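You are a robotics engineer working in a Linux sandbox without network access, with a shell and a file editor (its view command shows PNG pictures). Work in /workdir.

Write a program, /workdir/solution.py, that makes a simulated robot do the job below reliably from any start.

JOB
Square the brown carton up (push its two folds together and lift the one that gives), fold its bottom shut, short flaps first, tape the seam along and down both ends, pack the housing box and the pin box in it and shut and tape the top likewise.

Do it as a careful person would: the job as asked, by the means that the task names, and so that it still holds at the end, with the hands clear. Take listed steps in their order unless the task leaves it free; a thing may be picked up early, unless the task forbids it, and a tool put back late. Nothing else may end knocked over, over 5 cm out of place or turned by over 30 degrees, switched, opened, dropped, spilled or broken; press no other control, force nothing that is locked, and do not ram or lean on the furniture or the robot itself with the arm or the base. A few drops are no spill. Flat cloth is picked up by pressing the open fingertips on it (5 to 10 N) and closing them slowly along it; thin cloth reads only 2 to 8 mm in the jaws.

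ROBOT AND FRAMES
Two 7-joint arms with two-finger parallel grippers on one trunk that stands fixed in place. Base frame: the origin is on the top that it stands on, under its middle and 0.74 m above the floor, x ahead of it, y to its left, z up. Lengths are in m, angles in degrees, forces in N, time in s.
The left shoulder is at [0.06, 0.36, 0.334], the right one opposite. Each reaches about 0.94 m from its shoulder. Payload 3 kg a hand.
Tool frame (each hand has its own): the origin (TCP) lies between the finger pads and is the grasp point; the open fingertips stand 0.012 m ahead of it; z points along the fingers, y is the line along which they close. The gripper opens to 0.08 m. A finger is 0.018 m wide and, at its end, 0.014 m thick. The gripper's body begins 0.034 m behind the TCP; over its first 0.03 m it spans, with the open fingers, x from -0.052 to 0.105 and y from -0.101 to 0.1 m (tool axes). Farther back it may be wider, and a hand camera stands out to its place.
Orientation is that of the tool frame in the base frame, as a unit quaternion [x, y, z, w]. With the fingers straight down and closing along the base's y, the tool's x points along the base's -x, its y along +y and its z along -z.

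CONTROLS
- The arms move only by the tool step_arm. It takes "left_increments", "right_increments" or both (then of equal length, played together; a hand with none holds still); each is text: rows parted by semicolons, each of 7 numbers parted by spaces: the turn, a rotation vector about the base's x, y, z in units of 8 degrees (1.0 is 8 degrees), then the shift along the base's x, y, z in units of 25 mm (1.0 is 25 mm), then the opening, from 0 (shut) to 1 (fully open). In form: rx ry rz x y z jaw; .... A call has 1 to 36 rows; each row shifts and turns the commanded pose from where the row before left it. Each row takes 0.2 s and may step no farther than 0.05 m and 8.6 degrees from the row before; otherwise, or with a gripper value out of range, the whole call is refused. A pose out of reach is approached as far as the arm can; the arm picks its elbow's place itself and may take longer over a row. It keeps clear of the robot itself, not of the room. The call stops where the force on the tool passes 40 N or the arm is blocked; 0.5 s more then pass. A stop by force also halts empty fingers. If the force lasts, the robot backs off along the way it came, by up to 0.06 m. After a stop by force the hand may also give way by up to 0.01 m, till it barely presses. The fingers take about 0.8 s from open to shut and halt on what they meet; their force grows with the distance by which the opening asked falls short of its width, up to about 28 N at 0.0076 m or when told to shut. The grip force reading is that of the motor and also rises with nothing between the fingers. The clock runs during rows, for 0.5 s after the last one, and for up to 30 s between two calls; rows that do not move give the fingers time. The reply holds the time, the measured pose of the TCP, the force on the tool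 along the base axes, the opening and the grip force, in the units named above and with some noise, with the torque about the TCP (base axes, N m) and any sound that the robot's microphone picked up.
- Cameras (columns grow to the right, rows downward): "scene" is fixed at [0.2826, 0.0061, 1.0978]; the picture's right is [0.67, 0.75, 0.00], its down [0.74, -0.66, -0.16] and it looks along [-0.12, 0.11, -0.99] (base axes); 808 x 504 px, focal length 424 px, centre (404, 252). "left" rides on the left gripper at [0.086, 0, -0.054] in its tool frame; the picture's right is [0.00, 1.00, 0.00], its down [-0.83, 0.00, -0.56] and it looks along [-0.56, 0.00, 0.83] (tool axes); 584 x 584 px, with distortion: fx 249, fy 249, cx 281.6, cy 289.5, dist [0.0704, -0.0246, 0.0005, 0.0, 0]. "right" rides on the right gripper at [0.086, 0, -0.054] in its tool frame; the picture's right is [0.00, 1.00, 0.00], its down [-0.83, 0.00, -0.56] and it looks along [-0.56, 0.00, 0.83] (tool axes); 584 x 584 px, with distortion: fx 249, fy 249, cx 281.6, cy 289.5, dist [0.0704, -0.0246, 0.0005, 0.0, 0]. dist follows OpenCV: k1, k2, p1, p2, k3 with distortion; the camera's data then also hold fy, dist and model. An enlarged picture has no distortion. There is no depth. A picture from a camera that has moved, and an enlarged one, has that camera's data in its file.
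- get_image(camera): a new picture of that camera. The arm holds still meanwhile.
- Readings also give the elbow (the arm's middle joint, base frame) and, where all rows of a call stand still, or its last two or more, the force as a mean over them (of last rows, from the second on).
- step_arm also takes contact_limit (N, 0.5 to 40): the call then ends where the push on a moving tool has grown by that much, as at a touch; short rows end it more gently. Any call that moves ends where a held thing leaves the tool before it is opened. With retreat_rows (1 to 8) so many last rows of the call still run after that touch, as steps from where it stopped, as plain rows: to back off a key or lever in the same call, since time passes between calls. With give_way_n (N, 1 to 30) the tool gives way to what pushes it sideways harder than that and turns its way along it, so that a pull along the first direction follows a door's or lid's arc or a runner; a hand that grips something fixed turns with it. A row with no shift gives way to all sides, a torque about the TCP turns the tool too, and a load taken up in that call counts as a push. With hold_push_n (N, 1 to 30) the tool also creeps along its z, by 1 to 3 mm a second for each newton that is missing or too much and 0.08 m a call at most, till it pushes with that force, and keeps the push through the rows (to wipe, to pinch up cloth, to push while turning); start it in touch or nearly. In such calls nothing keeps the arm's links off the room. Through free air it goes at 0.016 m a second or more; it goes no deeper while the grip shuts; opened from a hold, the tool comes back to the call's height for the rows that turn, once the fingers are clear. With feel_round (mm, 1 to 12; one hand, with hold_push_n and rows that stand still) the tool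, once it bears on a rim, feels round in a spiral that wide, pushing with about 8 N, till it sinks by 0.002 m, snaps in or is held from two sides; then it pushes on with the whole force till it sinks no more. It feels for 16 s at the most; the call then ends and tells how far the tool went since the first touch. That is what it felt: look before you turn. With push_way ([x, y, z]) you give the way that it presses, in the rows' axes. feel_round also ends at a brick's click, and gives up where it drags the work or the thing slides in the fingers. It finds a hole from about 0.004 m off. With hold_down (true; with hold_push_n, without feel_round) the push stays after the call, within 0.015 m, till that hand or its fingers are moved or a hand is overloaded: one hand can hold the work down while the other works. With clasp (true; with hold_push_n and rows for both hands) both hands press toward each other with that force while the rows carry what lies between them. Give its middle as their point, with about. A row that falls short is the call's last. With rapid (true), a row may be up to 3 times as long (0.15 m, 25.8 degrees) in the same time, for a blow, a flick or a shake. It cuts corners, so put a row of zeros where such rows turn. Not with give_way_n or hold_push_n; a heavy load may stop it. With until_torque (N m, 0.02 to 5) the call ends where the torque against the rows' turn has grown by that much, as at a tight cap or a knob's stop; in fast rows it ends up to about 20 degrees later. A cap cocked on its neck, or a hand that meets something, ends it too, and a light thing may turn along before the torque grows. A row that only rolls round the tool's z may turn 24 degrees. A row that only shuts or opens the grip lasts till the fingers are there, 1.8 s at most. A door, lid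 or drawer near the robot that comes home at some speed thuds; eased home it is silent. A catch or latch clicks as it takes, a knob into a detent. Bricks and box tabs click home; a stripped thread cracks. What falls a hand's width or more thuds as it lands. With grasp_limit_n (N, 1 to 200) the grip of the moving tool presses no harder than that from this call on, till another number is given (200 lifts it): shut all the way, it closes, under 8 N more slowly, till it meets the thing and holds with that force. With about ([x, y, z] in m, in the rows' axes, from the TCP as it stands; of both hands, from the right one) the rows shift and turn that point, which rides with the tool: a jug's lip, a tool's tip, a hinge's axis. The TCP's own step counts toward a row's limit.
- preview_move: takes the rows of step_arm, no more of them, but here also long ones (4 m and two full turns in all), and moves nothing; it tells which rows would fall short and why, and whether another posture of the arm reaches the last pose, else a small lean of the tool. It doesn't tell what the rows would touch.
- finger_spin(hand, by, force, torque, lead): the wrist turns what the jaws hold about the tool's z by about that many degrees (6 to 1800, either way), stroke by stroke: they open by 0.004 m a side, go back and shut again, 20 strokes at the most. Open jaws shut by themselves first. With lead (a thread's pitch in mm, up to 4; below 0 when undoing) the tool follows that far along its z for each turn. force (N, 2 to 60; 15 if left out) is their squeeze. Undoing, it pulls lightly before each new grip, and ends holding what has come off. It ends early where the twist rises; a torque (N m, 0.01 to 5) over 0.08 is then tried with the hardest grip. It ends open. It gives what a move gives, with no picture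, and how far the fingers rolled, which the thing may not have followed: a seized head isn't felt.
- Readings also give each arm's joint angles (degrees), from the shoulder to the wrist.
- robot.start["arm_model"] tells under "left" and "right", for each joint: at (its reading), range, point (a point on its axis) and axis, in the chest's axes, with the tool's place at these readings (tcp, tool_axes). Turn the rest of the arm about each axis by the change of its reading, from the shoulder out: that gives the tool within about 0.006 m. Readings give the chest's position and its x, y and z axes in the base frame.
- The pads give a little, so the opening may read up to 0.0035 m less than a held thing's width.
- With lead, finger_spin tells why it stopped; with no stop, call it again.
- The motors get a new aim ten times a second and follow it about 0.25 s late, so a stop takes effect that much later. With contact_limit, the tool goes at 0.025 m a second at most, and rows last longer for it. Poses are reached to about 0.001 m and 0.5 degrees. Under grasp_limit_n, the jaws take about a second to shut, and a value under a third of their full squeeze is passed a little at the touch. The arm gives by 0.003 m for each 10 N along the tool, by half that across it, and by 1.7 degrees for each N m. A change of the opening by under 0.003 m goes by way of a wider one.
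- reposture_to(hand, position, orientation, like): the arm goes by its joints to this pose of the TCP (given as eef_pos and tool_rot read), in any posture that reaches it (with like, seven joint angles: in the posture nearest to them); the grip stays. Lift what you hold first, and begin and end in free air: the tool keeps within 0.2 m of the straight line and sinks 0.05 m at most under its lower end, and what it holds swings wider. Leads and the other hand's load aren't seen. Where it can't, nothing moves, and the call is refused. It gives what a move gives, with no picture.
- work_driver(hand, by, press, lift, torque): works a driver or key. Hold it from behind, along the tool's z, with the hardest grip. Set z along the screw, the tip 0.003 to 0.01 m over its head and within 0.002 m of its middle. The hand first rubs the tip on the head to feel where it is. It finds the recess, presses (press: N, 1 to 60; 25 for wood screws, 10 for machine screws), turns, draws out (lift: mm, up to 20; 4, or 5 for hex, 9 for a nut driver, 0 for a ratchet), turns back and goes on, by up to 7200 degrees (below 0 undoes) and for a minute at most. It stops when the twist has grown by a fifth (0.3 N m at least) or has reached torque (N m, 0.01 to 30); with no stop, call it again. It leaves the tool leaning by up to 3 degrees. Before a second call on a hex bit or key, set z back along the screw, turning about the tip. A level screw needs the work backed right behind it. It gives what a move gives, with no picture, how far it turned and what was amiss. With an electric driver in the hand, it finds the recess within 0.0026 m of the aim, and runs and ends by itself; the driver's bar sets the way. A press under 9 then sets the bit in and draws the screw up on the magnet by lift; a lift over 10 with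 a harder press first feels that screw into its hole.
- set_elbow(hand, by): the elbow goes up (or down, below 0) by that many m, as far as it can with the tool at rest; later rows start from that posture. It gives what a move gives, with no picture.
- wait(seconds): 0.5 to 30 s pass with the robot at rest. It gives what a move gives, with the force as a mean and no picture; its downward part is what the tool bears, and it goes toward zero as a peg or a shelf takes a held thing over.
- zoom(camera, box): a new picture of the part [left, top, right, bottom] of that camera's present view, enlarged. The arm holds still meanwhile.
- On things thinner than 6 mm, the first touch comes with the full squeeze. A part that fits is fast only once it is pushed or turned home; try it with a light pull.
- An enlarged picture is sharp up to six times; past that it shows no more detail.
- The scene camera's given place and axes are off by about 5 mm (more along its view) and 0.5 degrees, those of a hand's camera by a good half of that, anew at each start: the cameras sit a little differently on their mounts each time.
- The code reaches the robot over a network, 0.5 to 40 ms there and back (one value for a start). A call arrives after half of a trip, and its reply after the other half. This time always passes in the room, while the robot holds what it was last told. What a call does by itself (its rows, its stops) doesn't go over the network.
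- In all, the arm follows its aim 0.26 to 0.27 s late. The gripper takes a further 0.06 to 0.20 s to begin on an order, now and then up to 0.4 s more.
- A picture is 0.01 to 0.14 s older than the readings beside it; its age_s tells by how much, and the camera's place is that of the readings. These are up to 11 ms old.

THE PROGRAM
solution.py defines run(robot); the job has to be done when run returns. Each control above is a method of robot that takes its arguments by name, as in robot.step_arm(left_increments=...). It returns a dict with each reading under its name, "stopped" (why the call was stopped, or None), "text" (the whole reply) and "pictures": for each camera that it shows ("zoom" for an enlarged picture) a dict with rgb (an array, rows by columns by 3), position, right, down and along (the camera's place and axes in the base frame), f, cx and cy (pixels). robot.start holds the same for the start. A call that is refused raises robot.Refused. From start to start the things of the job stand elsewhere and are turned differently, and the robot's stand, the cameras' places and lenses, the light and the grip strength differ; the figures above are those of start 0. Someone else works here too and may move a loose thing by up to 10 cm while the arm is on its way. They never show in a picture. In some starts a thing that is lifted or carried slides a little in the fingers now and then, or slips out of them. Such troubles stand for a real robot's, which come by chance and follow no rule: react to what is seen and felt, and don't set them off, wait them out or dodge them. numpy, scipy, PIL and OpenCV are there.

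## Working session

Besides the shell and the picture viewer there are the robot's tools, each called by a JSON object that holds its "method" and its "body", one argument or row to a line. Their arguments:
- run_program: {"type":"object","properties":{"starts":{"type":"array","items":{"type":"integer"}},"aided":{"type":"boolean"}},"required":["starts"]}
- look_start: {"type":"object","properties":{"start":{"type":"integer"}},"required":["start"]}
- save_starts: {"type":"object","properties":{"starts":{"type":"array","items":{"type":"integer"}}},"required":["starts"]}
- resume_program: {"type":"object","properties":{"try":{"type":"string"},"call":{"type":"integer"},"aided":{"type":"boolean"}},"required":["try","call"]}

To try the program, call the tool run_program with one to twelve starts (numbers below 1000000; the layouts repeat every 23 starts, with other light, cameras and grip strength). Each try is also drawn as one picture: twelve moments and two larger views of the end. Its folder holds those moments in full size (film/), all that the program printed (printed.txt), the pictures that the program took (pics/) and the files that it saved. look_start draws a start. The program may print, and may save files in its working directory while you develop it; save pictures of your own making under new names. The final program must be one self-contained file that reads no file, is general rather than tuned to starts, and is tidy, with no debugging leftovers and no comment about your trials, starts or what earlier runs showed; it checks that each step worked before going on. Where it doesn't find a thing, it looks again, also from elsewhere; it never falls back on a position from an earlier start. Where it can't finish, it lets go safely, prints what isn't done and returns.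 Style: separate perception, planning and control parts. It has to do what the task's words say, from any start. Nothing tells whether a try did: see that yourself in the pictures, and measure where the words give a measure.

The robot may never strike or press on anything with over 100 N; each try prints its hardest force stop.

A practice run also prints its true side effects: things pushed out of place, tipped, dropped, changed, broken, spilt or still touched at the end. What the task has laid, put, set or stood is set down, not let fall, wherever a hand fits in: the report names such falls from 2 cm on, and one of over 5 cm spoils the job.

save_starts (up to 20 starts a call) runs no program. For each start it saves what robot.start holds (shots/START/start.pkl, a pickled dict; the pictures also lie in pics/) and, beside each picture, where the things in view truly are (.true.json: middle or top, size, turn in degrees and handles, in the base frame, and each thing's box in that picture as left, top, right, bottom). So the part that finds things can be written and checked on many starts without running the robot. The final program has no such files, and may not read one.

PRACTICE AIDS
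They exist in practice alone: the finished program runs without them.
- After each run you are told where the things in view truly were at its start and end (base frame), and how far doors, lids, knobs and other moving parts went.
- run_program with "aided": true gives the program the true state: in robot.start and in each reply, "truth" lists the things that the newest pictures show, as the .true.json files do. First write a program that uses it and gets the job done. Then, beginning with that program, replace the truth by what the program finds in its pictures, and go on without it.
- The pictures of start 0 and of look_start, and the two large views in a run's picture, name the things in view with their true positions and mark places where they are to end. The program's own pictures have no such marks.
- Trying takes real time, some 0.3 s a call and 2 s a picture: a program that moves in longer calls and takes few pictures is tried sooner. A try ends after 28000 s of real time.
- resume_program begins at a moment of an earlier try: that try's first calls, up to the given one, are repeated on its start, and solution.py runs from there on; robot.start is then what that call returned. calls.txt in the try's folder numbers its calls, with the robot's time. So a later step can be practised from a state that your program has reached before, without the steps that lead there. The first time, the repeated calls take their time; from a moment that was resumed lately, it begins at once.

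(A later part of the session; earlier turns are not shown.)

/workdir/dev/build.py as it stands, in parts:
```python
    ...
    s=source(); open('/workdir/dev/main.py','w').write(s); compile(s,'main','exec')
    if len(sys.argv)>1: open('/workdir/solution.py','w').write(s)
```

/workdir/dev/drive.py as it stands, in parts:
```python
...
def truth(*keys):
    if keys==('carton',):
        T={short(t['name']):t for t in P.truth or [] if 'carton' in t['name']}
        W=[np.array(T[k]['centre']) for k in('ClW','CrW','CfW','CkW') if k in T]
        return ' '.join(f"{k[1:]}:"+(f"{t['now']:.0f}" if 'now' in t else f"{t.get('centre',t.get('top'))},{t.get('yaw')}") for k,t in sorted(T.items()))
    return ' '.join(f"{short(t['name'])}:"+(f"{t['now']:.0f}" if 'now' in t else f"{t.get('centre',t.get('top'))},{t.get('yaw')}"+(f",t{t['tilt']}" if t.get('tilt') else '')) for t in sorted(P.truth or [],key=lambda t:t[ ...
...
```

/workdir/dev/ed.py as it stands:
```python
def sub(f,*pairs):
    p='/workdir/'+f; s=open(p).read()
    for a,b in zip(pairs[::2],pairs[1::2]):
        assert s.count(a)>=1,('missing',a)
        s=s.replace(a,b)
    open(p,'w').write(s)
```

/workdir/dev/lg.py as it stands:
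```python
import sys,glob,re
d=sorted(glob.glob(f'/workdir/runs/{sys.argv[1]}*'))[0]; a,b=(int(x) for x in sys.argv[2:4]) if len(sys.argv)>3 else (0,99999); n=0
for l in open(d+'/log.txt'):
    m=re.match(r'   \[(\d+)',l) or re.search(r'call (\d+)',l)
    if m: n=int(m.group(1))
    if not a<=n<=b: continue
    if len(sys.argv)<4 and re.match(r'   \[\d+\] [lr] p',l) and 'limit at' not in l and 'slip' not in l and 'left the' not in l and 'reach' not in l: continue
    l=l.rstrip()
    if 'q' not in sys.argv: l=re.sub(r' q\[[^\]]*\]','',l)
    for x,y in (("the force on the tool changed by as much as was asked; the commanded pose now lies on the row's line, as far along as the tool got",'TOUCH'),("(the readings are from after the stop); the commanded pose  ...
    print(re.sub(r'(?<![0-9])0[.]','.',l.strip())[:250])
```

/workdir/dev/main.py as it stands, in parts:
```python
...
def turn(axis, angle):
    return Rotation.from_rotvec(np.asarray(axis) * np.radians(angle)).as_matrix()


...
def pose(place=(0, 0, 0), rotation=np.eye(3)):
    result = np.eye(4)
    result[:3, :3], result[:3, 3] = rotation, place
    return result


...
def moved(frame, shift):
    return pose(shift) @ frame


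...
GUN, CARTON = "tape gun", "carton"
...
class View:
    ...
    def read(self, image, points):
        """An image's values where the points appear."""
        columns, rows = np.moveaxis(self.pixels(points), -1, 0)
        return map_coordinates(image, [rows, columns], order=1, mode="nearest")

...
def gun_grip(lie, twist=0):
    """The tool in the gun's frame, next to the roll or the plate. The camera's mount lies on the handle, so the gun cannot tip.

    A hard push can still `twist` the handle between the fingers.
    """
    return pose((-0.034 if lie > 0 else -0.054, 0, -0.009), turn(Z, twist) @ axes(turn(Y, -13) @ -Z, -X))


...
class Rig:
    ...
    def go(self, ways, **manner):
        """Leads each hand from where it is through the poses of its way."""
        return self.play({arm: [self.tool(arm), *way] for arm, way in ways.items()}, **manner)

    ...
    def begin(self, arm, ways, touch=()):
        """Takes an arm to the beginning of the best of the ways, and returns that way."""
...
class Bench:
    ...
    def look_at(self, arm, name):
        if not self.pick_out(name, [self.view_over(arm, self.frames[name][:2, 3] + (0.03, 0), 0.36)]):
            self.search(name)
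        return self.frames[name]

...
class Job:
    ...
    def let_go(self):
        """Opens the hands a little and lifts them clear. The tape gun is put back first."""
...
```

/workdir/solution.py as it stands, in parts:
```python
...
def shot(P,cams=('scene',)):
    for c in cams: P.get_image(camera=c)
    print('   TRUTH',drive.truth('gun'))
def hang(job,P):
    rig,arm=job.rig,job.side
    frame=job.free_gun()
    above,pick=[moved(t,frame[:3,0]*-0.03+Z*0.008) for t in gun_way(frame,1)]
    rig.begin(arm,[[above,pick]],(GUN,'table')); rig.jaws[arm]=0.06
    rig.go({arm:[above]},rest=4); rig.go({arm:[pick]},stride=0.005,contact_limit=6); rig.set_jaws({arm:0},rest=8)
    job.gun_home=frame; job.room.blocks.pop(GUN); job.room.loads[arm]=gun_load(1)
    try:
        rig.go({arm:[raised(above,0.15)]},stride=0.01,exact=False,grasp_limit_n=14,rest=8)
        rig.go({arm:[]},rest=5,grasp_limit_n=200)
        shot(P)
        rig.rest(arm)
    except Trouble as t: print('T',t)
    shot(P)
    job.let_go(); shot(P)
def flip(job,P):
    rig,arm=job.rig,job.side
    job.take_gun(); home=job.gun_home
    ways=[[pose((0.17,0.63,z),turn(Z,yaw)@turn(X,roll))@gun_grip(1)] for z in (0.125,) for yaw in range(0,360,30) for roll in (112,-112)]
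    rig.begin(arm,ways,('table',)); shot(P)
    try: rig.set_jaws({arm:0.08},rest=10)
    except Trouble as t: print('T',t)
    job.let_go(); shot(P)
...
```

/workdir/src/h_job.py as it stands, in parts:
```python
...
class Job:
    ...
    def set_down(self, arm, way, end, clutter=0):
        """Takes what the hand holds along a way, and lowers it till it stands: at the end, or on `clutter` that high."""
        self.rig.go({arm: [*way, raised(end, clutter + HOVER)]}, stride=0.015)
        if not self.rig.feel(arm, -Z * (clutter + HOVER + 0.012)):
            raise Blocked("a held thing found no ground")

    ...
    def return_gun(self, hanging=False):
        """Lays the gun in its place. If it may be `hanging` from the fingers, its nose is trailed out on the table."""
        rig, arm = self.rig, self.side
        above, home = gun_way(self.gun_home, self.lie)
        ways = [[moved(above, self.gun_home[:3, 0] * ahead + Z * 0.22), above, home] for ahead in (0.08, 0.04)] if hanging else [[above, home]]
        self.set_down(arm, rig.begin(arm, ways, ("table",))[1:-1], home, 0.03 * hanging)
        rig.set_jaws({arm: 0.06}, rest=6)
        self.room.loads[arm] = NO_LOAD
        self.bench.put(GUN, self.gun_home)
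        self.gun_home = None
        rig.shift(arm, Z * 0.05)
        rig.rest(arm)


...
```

{"method": "resume_program", "body": {
  "try": "109_start161",
  "call": 245,
  "aided": true
}}

```text
start 161: the program crashed; ended at 604 s after 48 calls; force stops 0; side effects: dp gun is still touched; picture: runs/112_start161/film.png
truly, at the start (base frame, m): housing box middle [0.196, -0.172, 0.015], turned -57.0 degrees; brown carton inside top [0.16, 0.165, 0.089], turned 90.0 degrees; pin box middle [0.043, -0.122, 0.02], turned -80.0 degrees; brown carton right bottom flap middle [0.205, 0.37, 0.005], turned to -0.0 degrees (shut 90.0, open 0.0); brown carton back bottom flap middle [0.209, 0.335, 0.012], turned to 0.0 degrees (shut 90.0, open 0.0); red tape gun middle [0.086, 0.586, 0.029], turned -170.0 degrees; brown carton back wall middle [0.115, 0.335, 0.012], turned to 178.0 degrees (shut 90.0, open 0.0)
truly, at the end (base frame, m): brown carton middle [0.284, -0.009, 0.137], turned 90.0 degrees; housing box middle [0.248, -0.269, 0.015], turned 180.0 degrees; brown carton inside top [0.197, -0.009, 0.181], turned 90.0 degrees; red tape gun middle [0.062, 0.585, 0.082], turned -169.0 degrees
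truly, parts that move: brown carton right bottom flap turns from 90 (shut) to 0 (open) degrees: -0 at the start, -0 to 95.3 on the way, 95.3 at the end; brown carton back bottom flap turns from 90 (shut) to 0 (open) degrees: 0 at the start, 0 to 46.7 on the way, 46.7 at the end; brown carton back wall turns from 90 (shut) to 0 (open) degrees: 178 at the start, 91.9 to 178 on the way, 91.9 at the end; brown carton front bottom flap turns from 90 (shut) to 0 (open) degrees: 46.2 at the start, 46.2 to 46.2 on the way, 46.2 at the end; brown carton left bottom flap turns from 90 (shut) to 0 (open) degrees: 94.5 at the start, 94.5 to 94.5 on the way, 94.5 at the end; brown carton right wall turns from 90 (shut) to 0 (open) degrees: 88.1 at the start, 88.1 to 88.1 on the way, 88.1 at the end; brown carton left wall turns from 90 (shut) to 0 (open) degrees: 88.1 at the start, 88.1 to 88.1 on the way, 88.1 at the end; brown carton back top flap turns from 90 (shut) to 0 (open) degrees: 1.7 at the start, 1.7 to 1.7 on the way, 1.7 at the end
Traceback (most recent call last):
  File "solution.py", line 35, in run
    flip(job,P)
    ~~~~^^^^^^^
  File "solution.py", line 25, in flip
    rig.begin(arm,ways,('table',)); shot(P)
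    ~~~~~~~~~^^^^^^^^^^^^^^^^^^^^^
  File "/workdir/dev/main.py", line 1247, in begin
    raise Blocked(f"the {ARM_NAME[arm]} arm cannot get at it")
main.Blocked: the left arm cannot get at it
```

```bash
cd /workdir; python3 dev/lg.py 112_start161 245 300 | cut -c1-220 | grep -v "rp$" | head -60
```

```text
[248|pic1] find_gun [.083,.601,190.682] a1.00 v1.00 | redtapegun:[.086,.586,.029],-170.0
[248] plan left .44 [-130,-81,102,167,87,75,77]
[255] l p[.1456,.6134,.0795] F[-.4,-.3,.3] o.0603 M[.1,-.0,.0]
[256] l p[.1459,.6141,.0283] F[-.2,-.7,-.4] o.0603 {lim: 6}
[257] l p[.1462,.6148,.0285] F[.7,.6,-.3] o.0219 T.01 M[.0,.2,.2] g28
[258] l p[.1444,.6096,.23] F[.3,-.1,-3.5] o.022 M[-.2,-.4,-4.1] {'grasp_limit_n': 14}
[259] l p[.1444,.6099,.231] F[-.1,.2,-3.7] o.0217 T.15 M[.1,-.2,-4.1] g28 {'grasp_limit_n': 200}
[260|pic2] scene :[.284,-.009,.137],90.0 fB:46 fT:0 inside:[.197,-.009,.181],90.0 kB:47 kT:2 kW:92 lB:94 lW:88 rB:95 rT:-0 rW:88
TRUTH redtapegun:[.091,.582,.201],-169.0,t27
[266|pic3] scene :[.284,-.009,.137],90.0 fB:46 fT:0 inside:[.197,-.009,.181],90.0 kB:47 kT:2 kW:92 lB:94 lW:88 rB:95 rT:-0 rW:88
TRUTH redtapegun:[.479,.359,.791],-15.0,t13
[268] plan left .12 [-142,-96,56,165,47,97,59]
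[272] l p[.1171,.6084,.067] F[-1.9,-.6,-.7] o.0219 T.12 g28
[273] l p[.1183,.6072,.061] F[-.3,.2,-2.3] o.0219 T.12 g28 {lim: 2.5} stopped in row 5 (left hand): TOUCH
[274] l p[.1184,.6071,.0598] F[.4,-.7,.1] o.0602 M[.3,-.0,-.2]
[275] l p[.1168,.6087,.1089] F[.0,-.5,-1.2] o.0602
[279] l p[.4115,.3603,.7901] F[.3,-.2,-.1] o.0718 M[.1,.0,.2]
[281|pic4] scene :[.284,-.009,.137],90.0 inside:[.197,-.009,.181],90.0
TRUTH
[284|pic5] find_gun [.058,.602,190.87] a1.00 v1.00 | redtapegun:[.062,.587,.029],-170.0
[284|pic5] find_gun [.223,.634,10.779] a.57 v1.00 | redtapegun:[.062,.587,.029],-170.0
[289] l p[.0909,.609,.0722] F[1.0,.5,-.6] o.0601 M[.0,-.0,.2]
[290] l p[.092,.6094,.0251] F[.0,.1,-.3] o.0601 {lim: 6}
[291] l p[.0924,.6094,.019] F[.7,.1,.4] o.0601 {lim: 3} stopped in row 9 (left hand): TOUCH
[292] l p[.0915,.6095,.0191] F[1.1,-.7,-.2] o.0221 T-.05 M[-.0,-.1,.1] g28
[293] l p[.0918,.6084,.0721] F[-.3,.2,-4.0] o.0221 T.12 g28
[293] plan left NONE best -9.00
```

View /workdir/runs/112_start161/film.png

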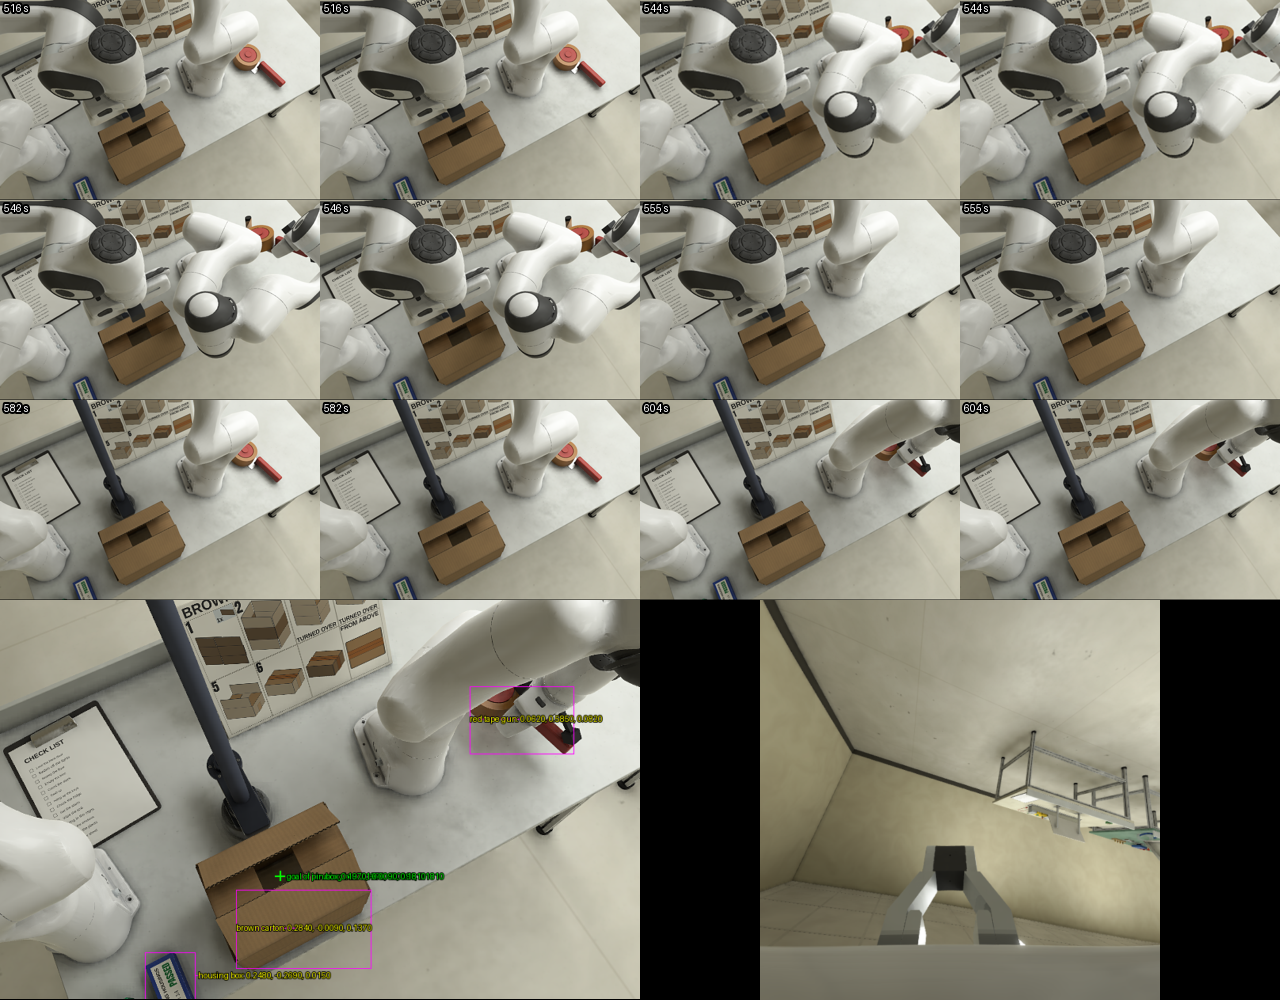

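```bash
cd /workdir; python3 - <<'E'
import sys; sys.path.insert(0,'dev')
from ed import sub
sub('src/h_job.py','''        ways = [[moved(above, self.gun_home[:3, 0] * ahead + Z * 0.22), above, home] for ahead in (0.08, 0.04)] if hanging else [[above, home]]
        self.set_down(arm, rig.begin(arm, ways, ("table",))[1:-1], home, 0.03 * hanging)
''','''        leads = [[moved(above, self.gun_home[:3, 0] * ahead + Z * 0.22)] for ahead in (0.08, 0.04)] if hanging else [[]]
        way = rig.begin(arm, [[*lead, above, home] for lead in leads], ("table",))
        self.set_down(arm, way[1:-1], home, 0.03 * hanging)
        if hanging:
            rig.go({arm: [home]}, stride=0.002, contact_limit=8)
''')
E
python3 dev/build.py
python3 - <<'E'
s=open('/workdir/solution.py').read()
s=s.replace('''    ways=[[pose((0.17,0.63,z),turn(Z,yaw)@turn(X,roll))@gun_grip(1)] for z in (0.125,) for yaw in range(0,360,30) for roll in (112,-112)]
    rig.begin(arm,ways,('table',)); shot(P)
''','''    for z,r in ((0.14,108),(0.16,112),(0.18,118),(0.15,100),(0.2,120)):
        ways=[[pose((x,y,z),turn(Z,yaw)@turn(X,roll))@gun_grip(1)] for x,y in ((0.1,0.65),(0.05,0.7),(0.12,0.75)) for yaw in range(0,360,30) for roll in (r,-r)]
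        try: rig.begin(arm,ways,('table',)); print('T flip',z,r); break
        except Blocked: pass
    shot(P)
''')
open('/workdir/solution.py','w').write(s)
E
```

```text
(no output)
```

{"method": "resume_program", "body": {
  "try": "109_start161",
  "call": 245,
  "aided": true
}}

```text
start 161: the program ran to its end; ended at 1018 s after 342 calls; force stops 1, the hardest at 40 N; side effects: none; picture: runs/113_start161/film.png
truly, at the start (base frame, m): housing box middle [0.196, -0.172, 0.015], turned -57.0 degrees; brown carton inside top [0.16, 0.165, 0.089], turned 90.0 degrees; pin box middle [0.043, -0.122, 0.02], turned -80.0 degrees; brown carton right bottom flap middle [0.205, 0.37, 0.005], turned to -0.0 degrees (shut 90.0, open 0.0); brown carton back bottom flap middle [0.209, 0.335, 0.012], turned to 0.0 degrees (shut 90.0, open 0.0); red tape gun middle [0.086, 0.586, 0.029], turned -170.0 degrees; brown carton back wall middle [0.115, 0.335, 0.012], turned to 178.0 degrees (shut 90.0, open 0.0)
truly, at the end (base frame, m): brown carton middle [0.284, -0.009, 0.137], turned 90.0 degrees; housing box middle [0.248, -0.269, 0.015], turned 180.0 degrees; brown carton inside top [0.197, -0.009, 0.181], turned 90.0 degrees
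truly, parts that move: brown carton right bottom flap turns from 90 (shut) to 0 (open) degrees: -0 at the start, -0 to 95.3 on the way, 95.3 at the end; brown carton back bottom flap turns from 90 (shut) to 0 (open) degrees: 0 at the start, 0 to 46.7 on the way, 46.7 at the end; brown carton back wall turns from 90 (shut) to 0 (open) degrees: 178 at the start, 91.9 to 178 on the way, 91.9 at the end; brown carton front bottom flap turns from 90 (shut) to 0 (open) degrees: 46.2 at the start, 46.2 to 46.2 on the way, 46.2 at the end; brown carton left bottom flap turns from 90 (shut) to 0 (open) degrees: 94.5 at the start, 94.5 to 94.5 on the way, 94.5 at the end; brown carton right wall turns from 90 (shut) to 0 (open) degrees: 88.1 at the start, 88.1 to 88.1 on the way, 88.1 at the end; brown carton left wall turns from 90 (shut) to 0 (open) degrees: 88.1 at the start, 88.1 to 88.1 on the way, 88.1 at the end; brown carton back top flap turns from 90 (shut) to 0 (open) degrees: 1.7 at the start, 1.7 to 1.7 on the way, 1.7 at the end
   TRUTH redtapegun:[0.092, 0.584, 0.2],-170.0,t28
   TRUTH redtapegun:[0.478, 0.36, 0.789],-15.0,t13
   TRUTH 
T flip 0.14 108
   TRUTH redtapegun:[0.124, 0.752, 0.123],120.0,t108
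   TRUTH 
While trying to tape: the fingers missed the tape gun's handle.
While trying to tape: stopped (left hand): the force on the tool passed its limit at 40 N (the readings are from after the stop); the commanded pose is now the measured o
While trying to tape: a finger met something beside the tape gun's handle.
While trying to tape: the tape gun is nowhere to be seen.
While trying to tape: the tape gun is nowhere to be seen.
While trying to tape: the tape gun is nowhere to be seen.
While trying to tape: the tape gun is nowhere to be seen.
While trying to tape: the tape gun is nowhere to be seen.
GAVE UP
```

```bash
cd /workdir; python3 dev/lg.py 113_start161 268 400 | cut -c1-220 | grep -v "rp$" | grep -v "a.00" | head -70
```

```text
[271] l p[.1157,.6087,.0667] F[-1.1,.3,-.6] o.0222 T.17 g28
[272] l p[.1157,.6083,.0601] F[.9,.0,-2.8] o.0222 T.1 g28 {lim: 2.5} stopped in row 5 (left hand): TOUCH
[273] l p[.1162,.6084,.0302] F[.0,.5,-3.5] o.0222 T.14 g28 {lim: 8} stopped in row 18 (left hand): TOUCH
[274] l p[.1154,.6085,.0305] F[-.4,.3,1.1] o.06 M[.1,.2,-.3]
[275] l p[.116,.6069,.082] F[-.1,-.3,-.3] o.06
[279] l p[.4116,.36,.7905] F[-.2,-.1,.4] o.0718 M[.0,.2,.0]
[281|pic4] scene :[.284,-.009,.137],90.0 inside:[.197,-.009,.181],90.0
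TRUTH
[284|pic5] find_gun [.052,.595,191.132] a1.00 v1.00 | redtapegun:[.055,.579,.029],-169.0
[284|pic5] find_gun [.218,.628,11.157] a.60 v1.00 | redtapegun:[.055,.579,.029],-169.0
[289] l p[.0844,.6022,.072] F[-.2,.0,.3] o.0596 M[.2,.2,-.1]
[290] l p[.0859,.6021,.0236] F[-.7,-.6,-1.3] o.0596 {lim: 6}
[291] l p[.0863,.6021,.0189] F[-.9,-.6,.7] o.0596 {lim: 3} stopped in row 8 (left hand): TOUCH
[292] l p[.0867,.6022,.0192] F[.2,-.4,-.3] o.0218 T.04 M[.2,.1,1.5] g28
[293] l p[.0853,.6009,.0715] F[.5,.3,-4.3] o.0218 T.12 g28
T flip .14 108
[299|pic6] scene :[.284,-.009,.137],90.0 inside:[.197,-.009,.181],90.0
TRUTH redtapegun:[.124,.752,.123],120.0,t108
[300] l p[.144,.725,.1421] F[.6,-.4,.2] o.08 M[-.0,.2,-.4]
[301] l p[.144,.7249,.1421] F[.5,-.4,.8] o.08 M[-.1,-.2,.0]
[302] l p[.1445,.7247,.3204] F[.6,-.1,.4] o.08
[305|pic7] scene :[.284,-.009,.137],90.0 inside:[.197,-.009,.181],90.0
TRUTH
[308|pic8] find_gun [.16,.897,181.196] a.59 v1.00 | redtapegun:[.116,.833,.087],120.0,t90
[308|pic8] find_gun [.317,.921,17.433] a.27 v1.00 | redtapegun:[.116,.833,.087],120.0,t90
[311|pic9] scene :[.284,-.009,.137],90.0 inside:[.197,-.009,.181],90.0
[318|pic12] find_gun [.23,.835,326.383] a.27 v1.00 |
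[320|pic13] find_gun [.153,.894,179.802] a.78 v1.00 |
[320|pic13] find_gun [.143,.882,185.353] a.47 v1.00 |
[324] l p[.1878,.8944,.0717] F[.9,.1,.1] o.0597 M[-.0,-.1,-.2]
[325] l p[.1854,.893,.0253] F[.1,.0,-.3] o.0597 {lim: 6}
[326] l p[.186,.8938,.014] F[-.1,-.1,.1] o.0597 {lim: 3} stopped in row 14 (left hand): TOUCH
[327] l p[.1861,.8937,.014] F[.7,-.4,-.5] o.0 T.0 M[-.0,-.0,.0] g22
While trying to tape: the fingers missed the tape gun's handle.
[328] l p[.1858,.8951,.1937] F[.2,.6,-.5] o.0 T.03 g22
[334|pic14] find_gun [.236,.604,289.128] a.42 v.47 | redtapegun:[.17,.736,.049],119.0,t90
[337|pic15] scene :[.284,-.009,.137],90.0 inside:[.197,-.009,.181],90.0
[337|pic15] find_gun [.195,.685,276.92] a.23 v1.00 |
[337|pic15] find_gun [.178,.74,117.183] a.57 v.96 |
[344|pic18] find_gun [.175,.697,301.473] a.24 v1.00 | redtapegun:[.17,.736,.049],119.0,t90
[344|pic18] find_gun [.174,.747,113.82] a.46 v1.00 | redtapegun:[.17,.736,.049],119.0,t90
[346|pic19] find_gun [.192,.751,102.555] a.72 v1.00 |
[346|pic19] find_gun [.193,.75,102.286] a.54 v1.00 |
[348] reposture_to stopped (left hand): FORCE 40 N
While trying to tape: stopped (left hand): FORCE 40 N .
[349] l p[.1896,.7474,.1093] F[-.3,.0,-.5] o.0596 M[.2,.0,.3]
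[350] l p[.189,.7464,.2884] F[.0,-.5,.3] o.0596
[355|pic20] find_gun [.147,.744,121.183] a.41 v1.00 | redtapegun:[.151,.734,.049],124.0,t90
[358|pic21] scene :[.284,-.009,.137],90.0 inside:[.197,-.009,.181],90.0
[358|pic21] find_gun [.166,.669,297.842] a.24 v1.00 |
[358|pic21] find_gun [.16,.739,120.972] a.53 v1.00 |
[365|pic24] find_gun [.157,.697,304.414] a.23 v1.00 | redtapegun:[.151,.734,.049],124.0,t90
[365|pic24] find_gun [.161,.746,115.331] a.51 v1.00 | redtapegun:[.151,.734,.049],124.0,t90
[367|pic25] find_gun [.172,.752,107.46] a.71 v1.00 |
[367|pic25] find_gun [.172,.75,107.824] a.54 v1.00 |
[372] l p[.1809,.7188,.0723] F[.2,-.1,.3] o.0596 M[.1,.2,.2]
[373] l p[.1821,.7181,.0616] F[.2,-.5,-.7] o.0596 {lim: 6} stopped in row 4 (left hand): TOUCH
While trying to tape: a finger met something beside the tape gun's handle.
[374] l p[.1822,.7181,.0616] F[.7,.7,1.2] o.0716 M[.6,.2,.5]
[375] l p[.1815,.7179,.2405] F[.8,-.3,.0] o.0719
[381|pic26] find_gun [.161,.551,297.614] a.53 v.43 | redtapegun:[.093,.695,.049],115.0,t90
[383|pic27] scene :[.284,-.009,.137],90.0 inside:[.197,-.009,.181],90.0
[383|pic27] find_gun [.096,.696,116.415] a.51 v1.00 |
[390|pic30] find_gun [.092,.703,112.874] a.55 v1.00 | redtapegun:[.093,.695,.049],115.0,t90
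[392|pic31] find_gun [.077,.666,288.438] a.29 v1.00 | redtapegun:[.093,.695,.049],115.0,t90
[392|pic31] find_gun [.109,.706,102.918] a.55 v1.00 | redtapegun:[.093,.695,.049],115.0,t90
[397|pic33] find_gun [.17,.547,301.216] a.74 v.46 |
```

View /workdir/runs/113_start161/film.png

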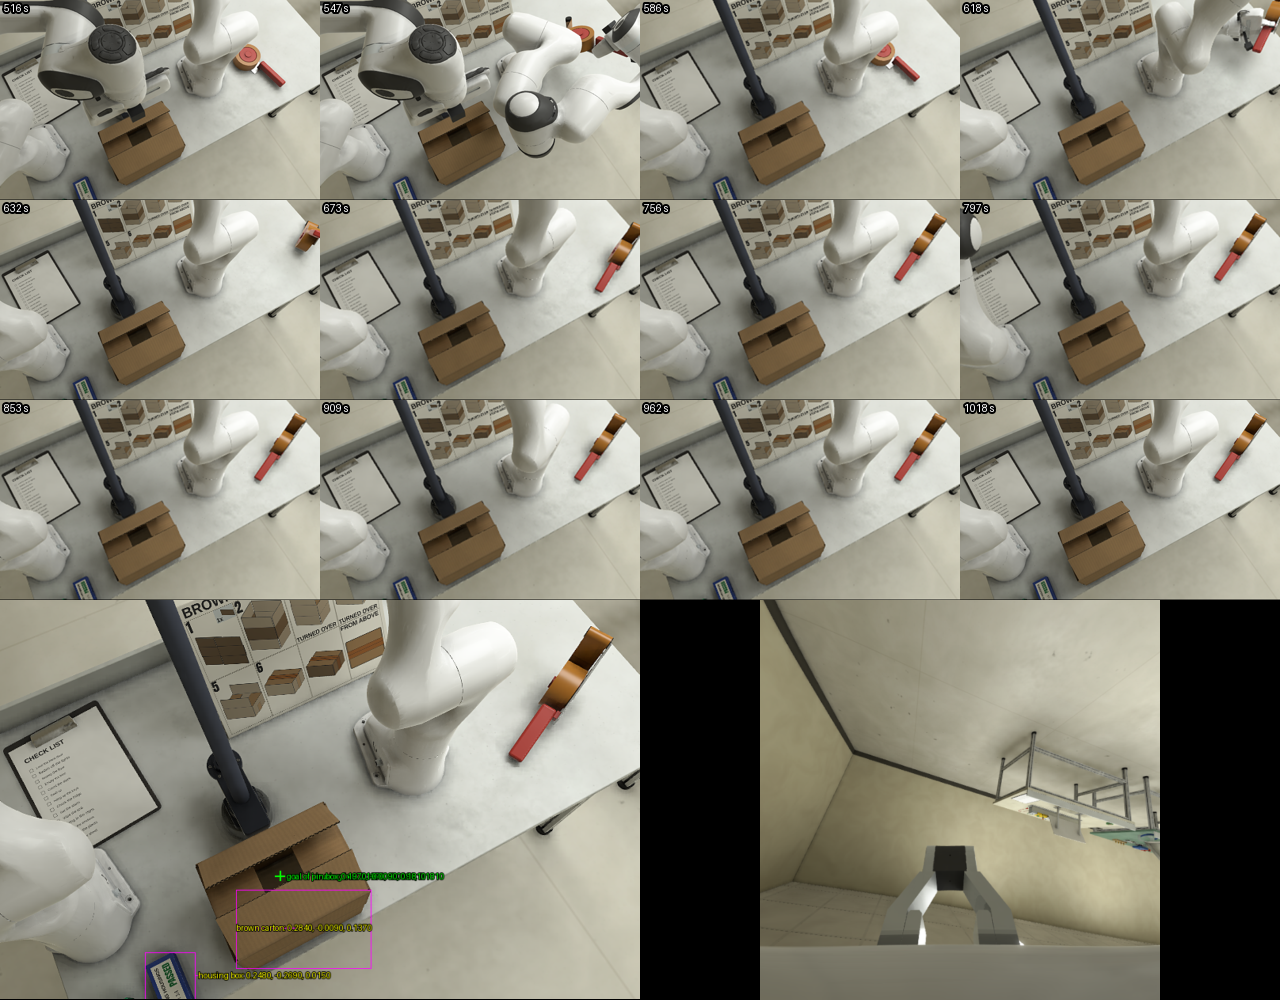

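```bash
cd /workdir; python3 - <<'E'
s=open('/workdir/solution.py').read()
s=s.replace("((0.14,108),(0.16,112),(0.18,118),(0.15,100),(0.2,120))","((0.16,145),(0.19,150),(0.16,135),(0.22,150),(0.19,135),(0.25,150),(0.16,125))")
s=s.replace("((0.1,0.65),(0.05,0.7),(0.12,0.75)) for yaw in range(0,360,30)","((0.1,0.65),(0.05,0.7),(0.15,0.62),(0.12,0.72)) for yaw in range(0,360,30)")
s=s.replace("        hang(job,P)\n","")
s=s.replace("    job.let_go(); shot(P)\ndef run","    shot(P); job.let_go(); job.bench.look_at(arm,GUN); print('T',drive.truth('gun'),job.lie)\n    if job.lie>0: raise KeyError\ndef run")
open('/workdir/solution.py','w').write(s)
E
grep -n "def good" -A4 src/c_see.py
```

```text
132:    def good(self, agreement=0.7, visible=0.6):
133-        return self.agreement >= agreement and self.visible >= visible
134-
135-
136-def fit(view, colour, shape_of, guess, spread, reach=20):
```

{"method": "resume_program", "body": {
  "try": "109_start161",
  "call": 245,
  "aided": true
}}

```text
start 161: the program ran to its end; ended at 1727 s after 621 calls; force stops 1, the hardest at 40 N; side effects: none; picture: runs/114_start161/film.png
truly, at the start (base frame, m): housing box middle [0.196, -0.172, 0.015], turned -57.0 degrees; brown carton inside top [0.16, 0.165, 0.089], turned 90.0 degrees; pin box middle [0.043, -0.122, 0.02], turned -80.0 degrees; brown carton right bottom flap middle [0.205, 0.37, 0.005], turned to -0.0 degrees (shut 90.0, open 0.0); brown carton back bottom flap middle [0.209, 0.335, 0.012], turned to 0.0 degrees (shut 90.0, open 0.0); red tape gun middle [0.086, 0.586, 0.029], turned -170.0 degrees; brown carton back wall middle [0.115, 0.335, 0.012], turned to 178.0 degrees (shut 90.0, open 0.0)
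truly, at the end (base frame, m): brown carton middle [0.281, 0.051, 0.137], turned 93.0 degrees; housing box middle [0.248, -0.269, 0.015], turned 180.0 degrees; brown carton inside top [0.195, 0.047, 0.181], turned 93.0 degrees; pin box middle [0.265, -0.369, 0.02], turned 0.0 degrees
truly, parts that move: brown carton right bottom flap turns from 90 (shut) to 0 (open) degrees: -0 at the start, -0 to 95.3 on the way, 94.7 at the end; brown carton back bottom flap turns from 90 (shut) to 0 (open) degrees: 0 at the start, 0 to 90.6 on the way, 90.5 at the end; brown carton back wall turns from 90 (shut) to 0 (open) degrees: 178 at the start, 89.8 to 178 on the way, 90.1 at the end; brown carton front bottom flap turns from 90 (shut) to 0 (open) degrees: 46.2 at the start, 46.2 to 90.6 on the way, 90.5 at the end; brown carton left bottom flap turns from 90 (shut) to 0 (open) degrees: 94.5 at the start, 94.3 to 95.1 on the way, 94.5 at the end; brown carton right wall turns from 90 (shut) to 0 (open) degrees: 88.1 at the start, 87.7 to 90.2 on the way, 89.9 at the end; brown carton left wall turns from 90 (shut) to 0 (open) degrees: 88.1 at the start, 87.7 to 90.2 on the way, 89.9 at the end; brown carton back top flap turns from 90 (shut) to 0 (open) degrees: 1.7 at the start, -0.2 to 1.8 on the way, 1.3 at the end
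T flip 0.25 150
   TRUTH redtapegun:[0.037, 0.707, 0.239],-120.0,t150
   TRUTH redtapegun:[0.019, 0.805, 0.027],-69.0,t176
T redtapegun:[0.019, 0.805, 0.027],-69.0,t176 -1
While trying to tape: stopped in row 15 (right hand): the force on the tool passed its limit at 40 N (the readings are from after the stop); the commanded pose is now the
While trying to tape: the tape gun is nowhere to be seen.
While trying to tape: the tape gun is nowhere to be seen.
While trying to tape: the tape gun is nowhere to be seen.
While trying to tape: the tape gun is nowhere to be seen.
While trying to tape: the tape gun is nowhere to be seen.
While trying to tape: the tape gun is nowhere to be seen.
While trying to tape: the tape gun is nowhere to be seen.
GAVE UP
```

```bash
cd /workdir; python3 dev/lg.py 114_start161 262 480 | cut -c1-240 | grep -v "rp$" | grep -v "a.00" | grep -v "lim: 30" | head -75
```

```text
[262] l p[-.0244,.7092,.2108] F[1.0,-.1,-4.5] o.022 T.13 g28
[262] REFUSED left [-19,43,-45,142,-55,95,-75] [-11,60,-43,136,-60,115,-92] jm:31.900 dex:.155 tab:.002 base:.110@0/10 s41-9 self:.075@9/10 s41-1 other:.188@0/10 s5-24
[263] l p[.0624,.7318,.2569] F[.0,.0,-4.3] o.022 T.2 g28
T flip .25 150
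[264|pic2] scene :[.284,-.009,.137],90.0 fB:46 fT:0 inside:[.197,-.009,.181],90.0 kB:47 kT:2 kW:92 lB:94 lW:88 rB:95 rT:-0 rW:88
TRUTH redtapegun:[.037,.707,.239],-120.0,t150
[265] l p[.0623,.7317,.2569] F[-.1,-.7,-.9] o.0797 M[.1,-.0,-.5]  heard: thud
[266|pic3] scene :[.284,-.009,.137],90.0 fB:46 fT:0 inside:[.197,-.009,.181],90.0 kB:47 kT:2 kW:92 lB:94 lW:88 rB:95 rT:-0 rW:88
TRUTH redtapegun:[.019,.805,.027],-69.0,t176
[267] l p[.0623,.7317,.2569] F[.6,.1,-1.0] o.0797 M[-.2,-.2,.0]
[268] l p[.0623,.7309,.3212] F[-.6,-.6,-.3] o.0797
[275|pic4] find_gun [-.061,.91,281.426] a.14 v.44 | redtapegun:[.019,.805,.027],-69.0,t176
[275|pic4] find_gun [.032,.81,291.507] a.71 v.91 | redtapegun:[.019,.805,.027],-69.0,t176
T redtapegun:[.019,.805,.027],-69.0,t176 -1
[277|pic5] find_gun [.033,.81,291.176] a.82 v1.00 | redtapegun:[.019,.805,.027],-69.0,t176
[280] l p[.0123,.8611,.0723] F[.1,-.2,-.7] o.0598 M[.2,-.1,-.1]
[281] l p[.0139,.8598,.0244] F[.4,.1,-.5] o.0598 {lim: 6}
[282] l p[.0141,.8598,.014] F[-.1,.3,.5] o.0598 {lim: 3} stopped in row 12 (left hand): TOUCH
[283] l p[.0145,.86,.0143] F[1.5,.1,.0] o.0223 T-.08 M[.8,-.1,.4] g28
[284] l p[.0135,.8611,.073] F[.4,.8,-4.3] o.0219 T.37 g28
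[284] plan left .36 [-15,30,-57,146,-149,-27,-89]
[290] l p[.1366,.6114,.0352] F[.3,.7,-3.3] o.0219 T-.03 g28
[291] l p[.1348,.6114,.0284] F[.2,.2,-2.9] o.0219 T-.15 g28 {lim: 2.5} stopped in row 6 (left hand): TOUCH
[292] l p[.1345,.6112,.0284] F[.1,.0,-.6] o.0599 M[.0,.0,-.4]
[293] l p[.1348,.6116,.0774] F[-.6,-.4,.1] o.0599
[300|pic6] fit_carton [.197,-.006,-.374,-1.806,94.479,94.623,47.116,47.007] a.98 v1.00 | :[.284,-.009,.137],90.0 fB:46 fT:0 inside:[.197,-.009,.181],90.0 kB:47 kT:2 kW:92 lB:94 lW:88 rB:95 rW:88
[303] r p[.1975,-.0063,.315] F[.3,-.6,1.0] o.08 M[.0,-.2,-.1]
[304] r p[.1952,-.006,.2559] F[-.1,.4,-.5] o.08 {lim: 10}
[305] r p[.1967,-.0062,.2431] F[.2,-.3,.2] o.0801 {lim: 2.5} stopped in row 9 (right hand): TOUCH
[306] r p[.1965,-.0065,.2386] F[-.3,-.6,3.2] o.0801 M[-.0,-.1,2.5] {push: 5}
[307] r p[.1893,.0509,.2345] F[-.2,-.8,1.9] o.0801 {push: 5}
[308] r p[.1891,.0496,.3038] F[-1.1,-.9,-.6] o.08
[310|pic7] fit_carton [.19,.048,4.617,-2.134,94.451,94.623,46.315,46.701] a.98 v1.00 | :[.277,.052,.137],95.0 fB:46 fT:0 inside:[.19,.045,.181],95.0 kB:47 kT:1 kW:92 lB:94 lW:88 rB:95 rW:88
[312] r p[.1901,.0488,.3161] F[.4,-.4,-.2] o.08 M[-.1,.0,.0]
[313] r p[.1885,.0472,.2575] F[-.2,-.5,.3] o.08 {lim: 10}
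[314] r p[.1907,.049,.2441] F[.5,.7,1.0] o.0801 {lim: 2.5} stopped in row 9 (right hand): TOUCH
[315] r p[.1908,.0492,.2391] F[.5,.4,2.9] o.0801 M[-.1,-.1,2.2] {push: 5}
[316] r p[.191,.0512,.2357] F[.0,1.0,1.9] o.08 {push: 5}
[317] r p[.1896,.0515,.3058] F[-.3,.3,.5] o.08
[319|pic8] fit_carton [.189,.049,4.077,-1.79,94.423,94.623,45.851,46.538] a.99 v1.00 | :[.276,.053,.137],94.0 fB:46 fT:1 inside:[.19,.047,.181],94.0 kB:47 kT:1 kW:92 lB:94 lW:88 rB:95 rW:88
[321] r p[.1842,.0705,.2955] F[.4,.3,-.7] o.08 M[.2,.2,-.1]
[322] r p[.1862,.0691,.2746] F[.1,.0,-.3] o.08
[333] r p[.1841,.0705,.2029] F[.6,-2.7,11.0] o.041 M[.2,-2.4,9.6] {push: 11,'hold_down': True}
[336|pic9] find_gun [.088,.601,191.361] a.62 v1.00 | redtapegun:[.084,.616,.027],-169.0,t176
[336] plan left .44 [-132,-77,103,167,87,71,77]
[341] l p[.1411,.6118,.0719] F[.1,.7,.7] o.0599 M[-.1,-.0,.2] r p[.184,.0708,.2029] F[-.4,-2.3,11.0] o.0412 M[.3,-2.5,11.1]
[342] l p[.1409,.6118,.0259] F[-1.1,-.1,.5] o.0599 r p[.184,.0708,.2029] F[.7,-3.2,10.9] o.0412 {lim: 6}
[343] l p[.1418,.6114,.0141] F[.3,1.0,-.8] o.0599 r p[.184,.0708,.2029] F[.0,-.9,10.6] o.0412 {lim: 3} stopped in row 13 (left hand): TOUCH
[344] l p[.1413,.6117,.0142] F[.3,-.6,.2] o.0224 T.03 M[.1,.1,.4] g28 r p[.184,.0708,.2029] F[.3,-1.9,10.6] o.0412 M[.2,-2.2,11.0]
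[345] l p[.1418,.6106,.0725] F[-.2,-1.2,-3.6] o.0221 T-.03 g28 r p[.184,.0709,.2029] F[.0,-2.9,11.0] o.0412
[353] l p[.2023,-.2541,.2635] F[-.6,.7,-4.0] o.0221 T-.21 g28 r p[.1837,.071,.2028] F[.4,-1.4,10.6] o.041
[354] l p[.2007,-.2442,.2644] F[.9,-.4,-3.3] o.0221 T-.29 g28 r p[.1837,.071,.2028] F[-.2,-1.3,11.4] o.0411 {lim: 2.5} stopped in row 8 (left hand): TOUCH
[355] l p[.2005,-.2404,.2641] F[-.3,-6.1,-3.1] o.0222 T-.8 M[.3,-4.6,-4.0] g28 r p[.1833,.0718,.2029] F[.9,2.9,8.0] o.0411 M[-.2,.7,10.4] {push: np.float64(7.410714285714286)} heard: rip
[356] l p[.1996,-.2218,.3295] F[.5,-4.1,-3.4] o.0223 T-.64 g28 r p[.1836,.0718,.2028] F[.2,3.7,11.3] o.0411 {push: np.float64(7.410714285714286)} heard: rip,rip
[357] l p[.1967,-.1857,.3662] F[-.1,.0,-3.6] o.0221 T-.09 g28 r p[.1836,.0717,.2028] F[1.2,3.3,12.0] o.0411
[358] l p[.1972,-.1861,.3558] F[-.4,-.5,3.1] o.0221 T.66 M[.2,-.7,.4] g27 r p[.1836,.0716,.2028] F[.4,2.3,11.2] o.0411 M[.0,3.2,11.6] {push: np.float64(7.410714285714286)} heard: rip
[359] l p[.1937,-.1479,.3621] F[.2,-1.3,3.8] o.0221 T.65 g28 r p[.1836,.0716,.2027] F[.2,3.4,11.0] o.0411 {push: np.float64(7.410714285714286)} heard: rip
[360] r p[.1849,.0687,.291] F[-.5,-.1,-1.2] o.0412
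[369] l p[.1938,-.1477,.3619] F[-.6,-.6,4.1] o.0221 T.7 M[-.1,-.6,3.3] g28 {push: np.float64(7.410714285714286)} heard: rip
[370] l p[.1859,-.023,.3921] F[.3,-.7,5.9] o.0226 T.37 g28 {push: np.float64(7.410714285714286)} heard: rip,rip,rip
[371] l p[.1746,.1089,.398] F[.0,.0,.6] o.0221 T-.04 g28 {push: np.float64(7.410714285714286)} heard: rip,rip
[372] l p[.1651,.2362,.3745] F[.7,1.0,-1.4] o.0221 T-.03 g28 {push: np.float64(7.410714285714286)} heard: rip,rip,rip
[373] l p[.1631,.2762,.3614] F[-.4,-.1,-.4] o.0221 T-.08 g28 {push: np.float64(7.410714285714286)} heard: rip
[377] r p[.1522,.0059,.4029] F[.1,.8,.3] o.0503 M[.0,.0,.3]
[378] r p[.1521,.006,.2181] F[.3,-.5,-.5] o.0503
[379] r p[.1521,.0058,.201] F[-.7,-.3,.9] o.0501 {lim: 2.5} stopped in row 11 (right hand): TOUCH
[380] r p[.1521,.0059,.2006] F[.8,-2.2,11.4] o.0501 M[.4,-2.8,10.8] {push: 11,'hold_down': True}
[381] l p[.1634,.2761,.3583] F[.2,.5,5.3] o.0221 T-.74 M[.0,.7,3.8] g28 r p[.1521,.0059,.2006] F[.2,-3.1,11.4] o.0501 M[.7,-2.8,10.9] {push: np.float64(7.410714285714286)}
[382] l p[.1616,.2917,.3554] F[.9,.1,5.5] o.0221 T-.83 g28 r p[.1521,.0059,.2006] F[.0,-2.0,11.1] o.0501 {push: np.float64(7.410714285714286)}
[383] l p[.1594,.3206,.3431] F[.3,.6,.3] o.0351  heard: snap stopped in row 15 (right hand): FORCE 40 N
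While trying to tape: stopped in row 15 (right hand): FORCE 40 N .
[384] l p[.1603,.3333,.3553] F[-.3,-.4,-.4] o.0 T-.01 g21
[385] r p[.1512,.0061,.2709] F[-.3,-.3,.4] o.0504
[391] plan left .20 [-131,-83,53,164,40,89,73]
[396] l p[.1403,.6105,.0662] F[-.4,-.6,.1] o.0 T-.04 g21
```

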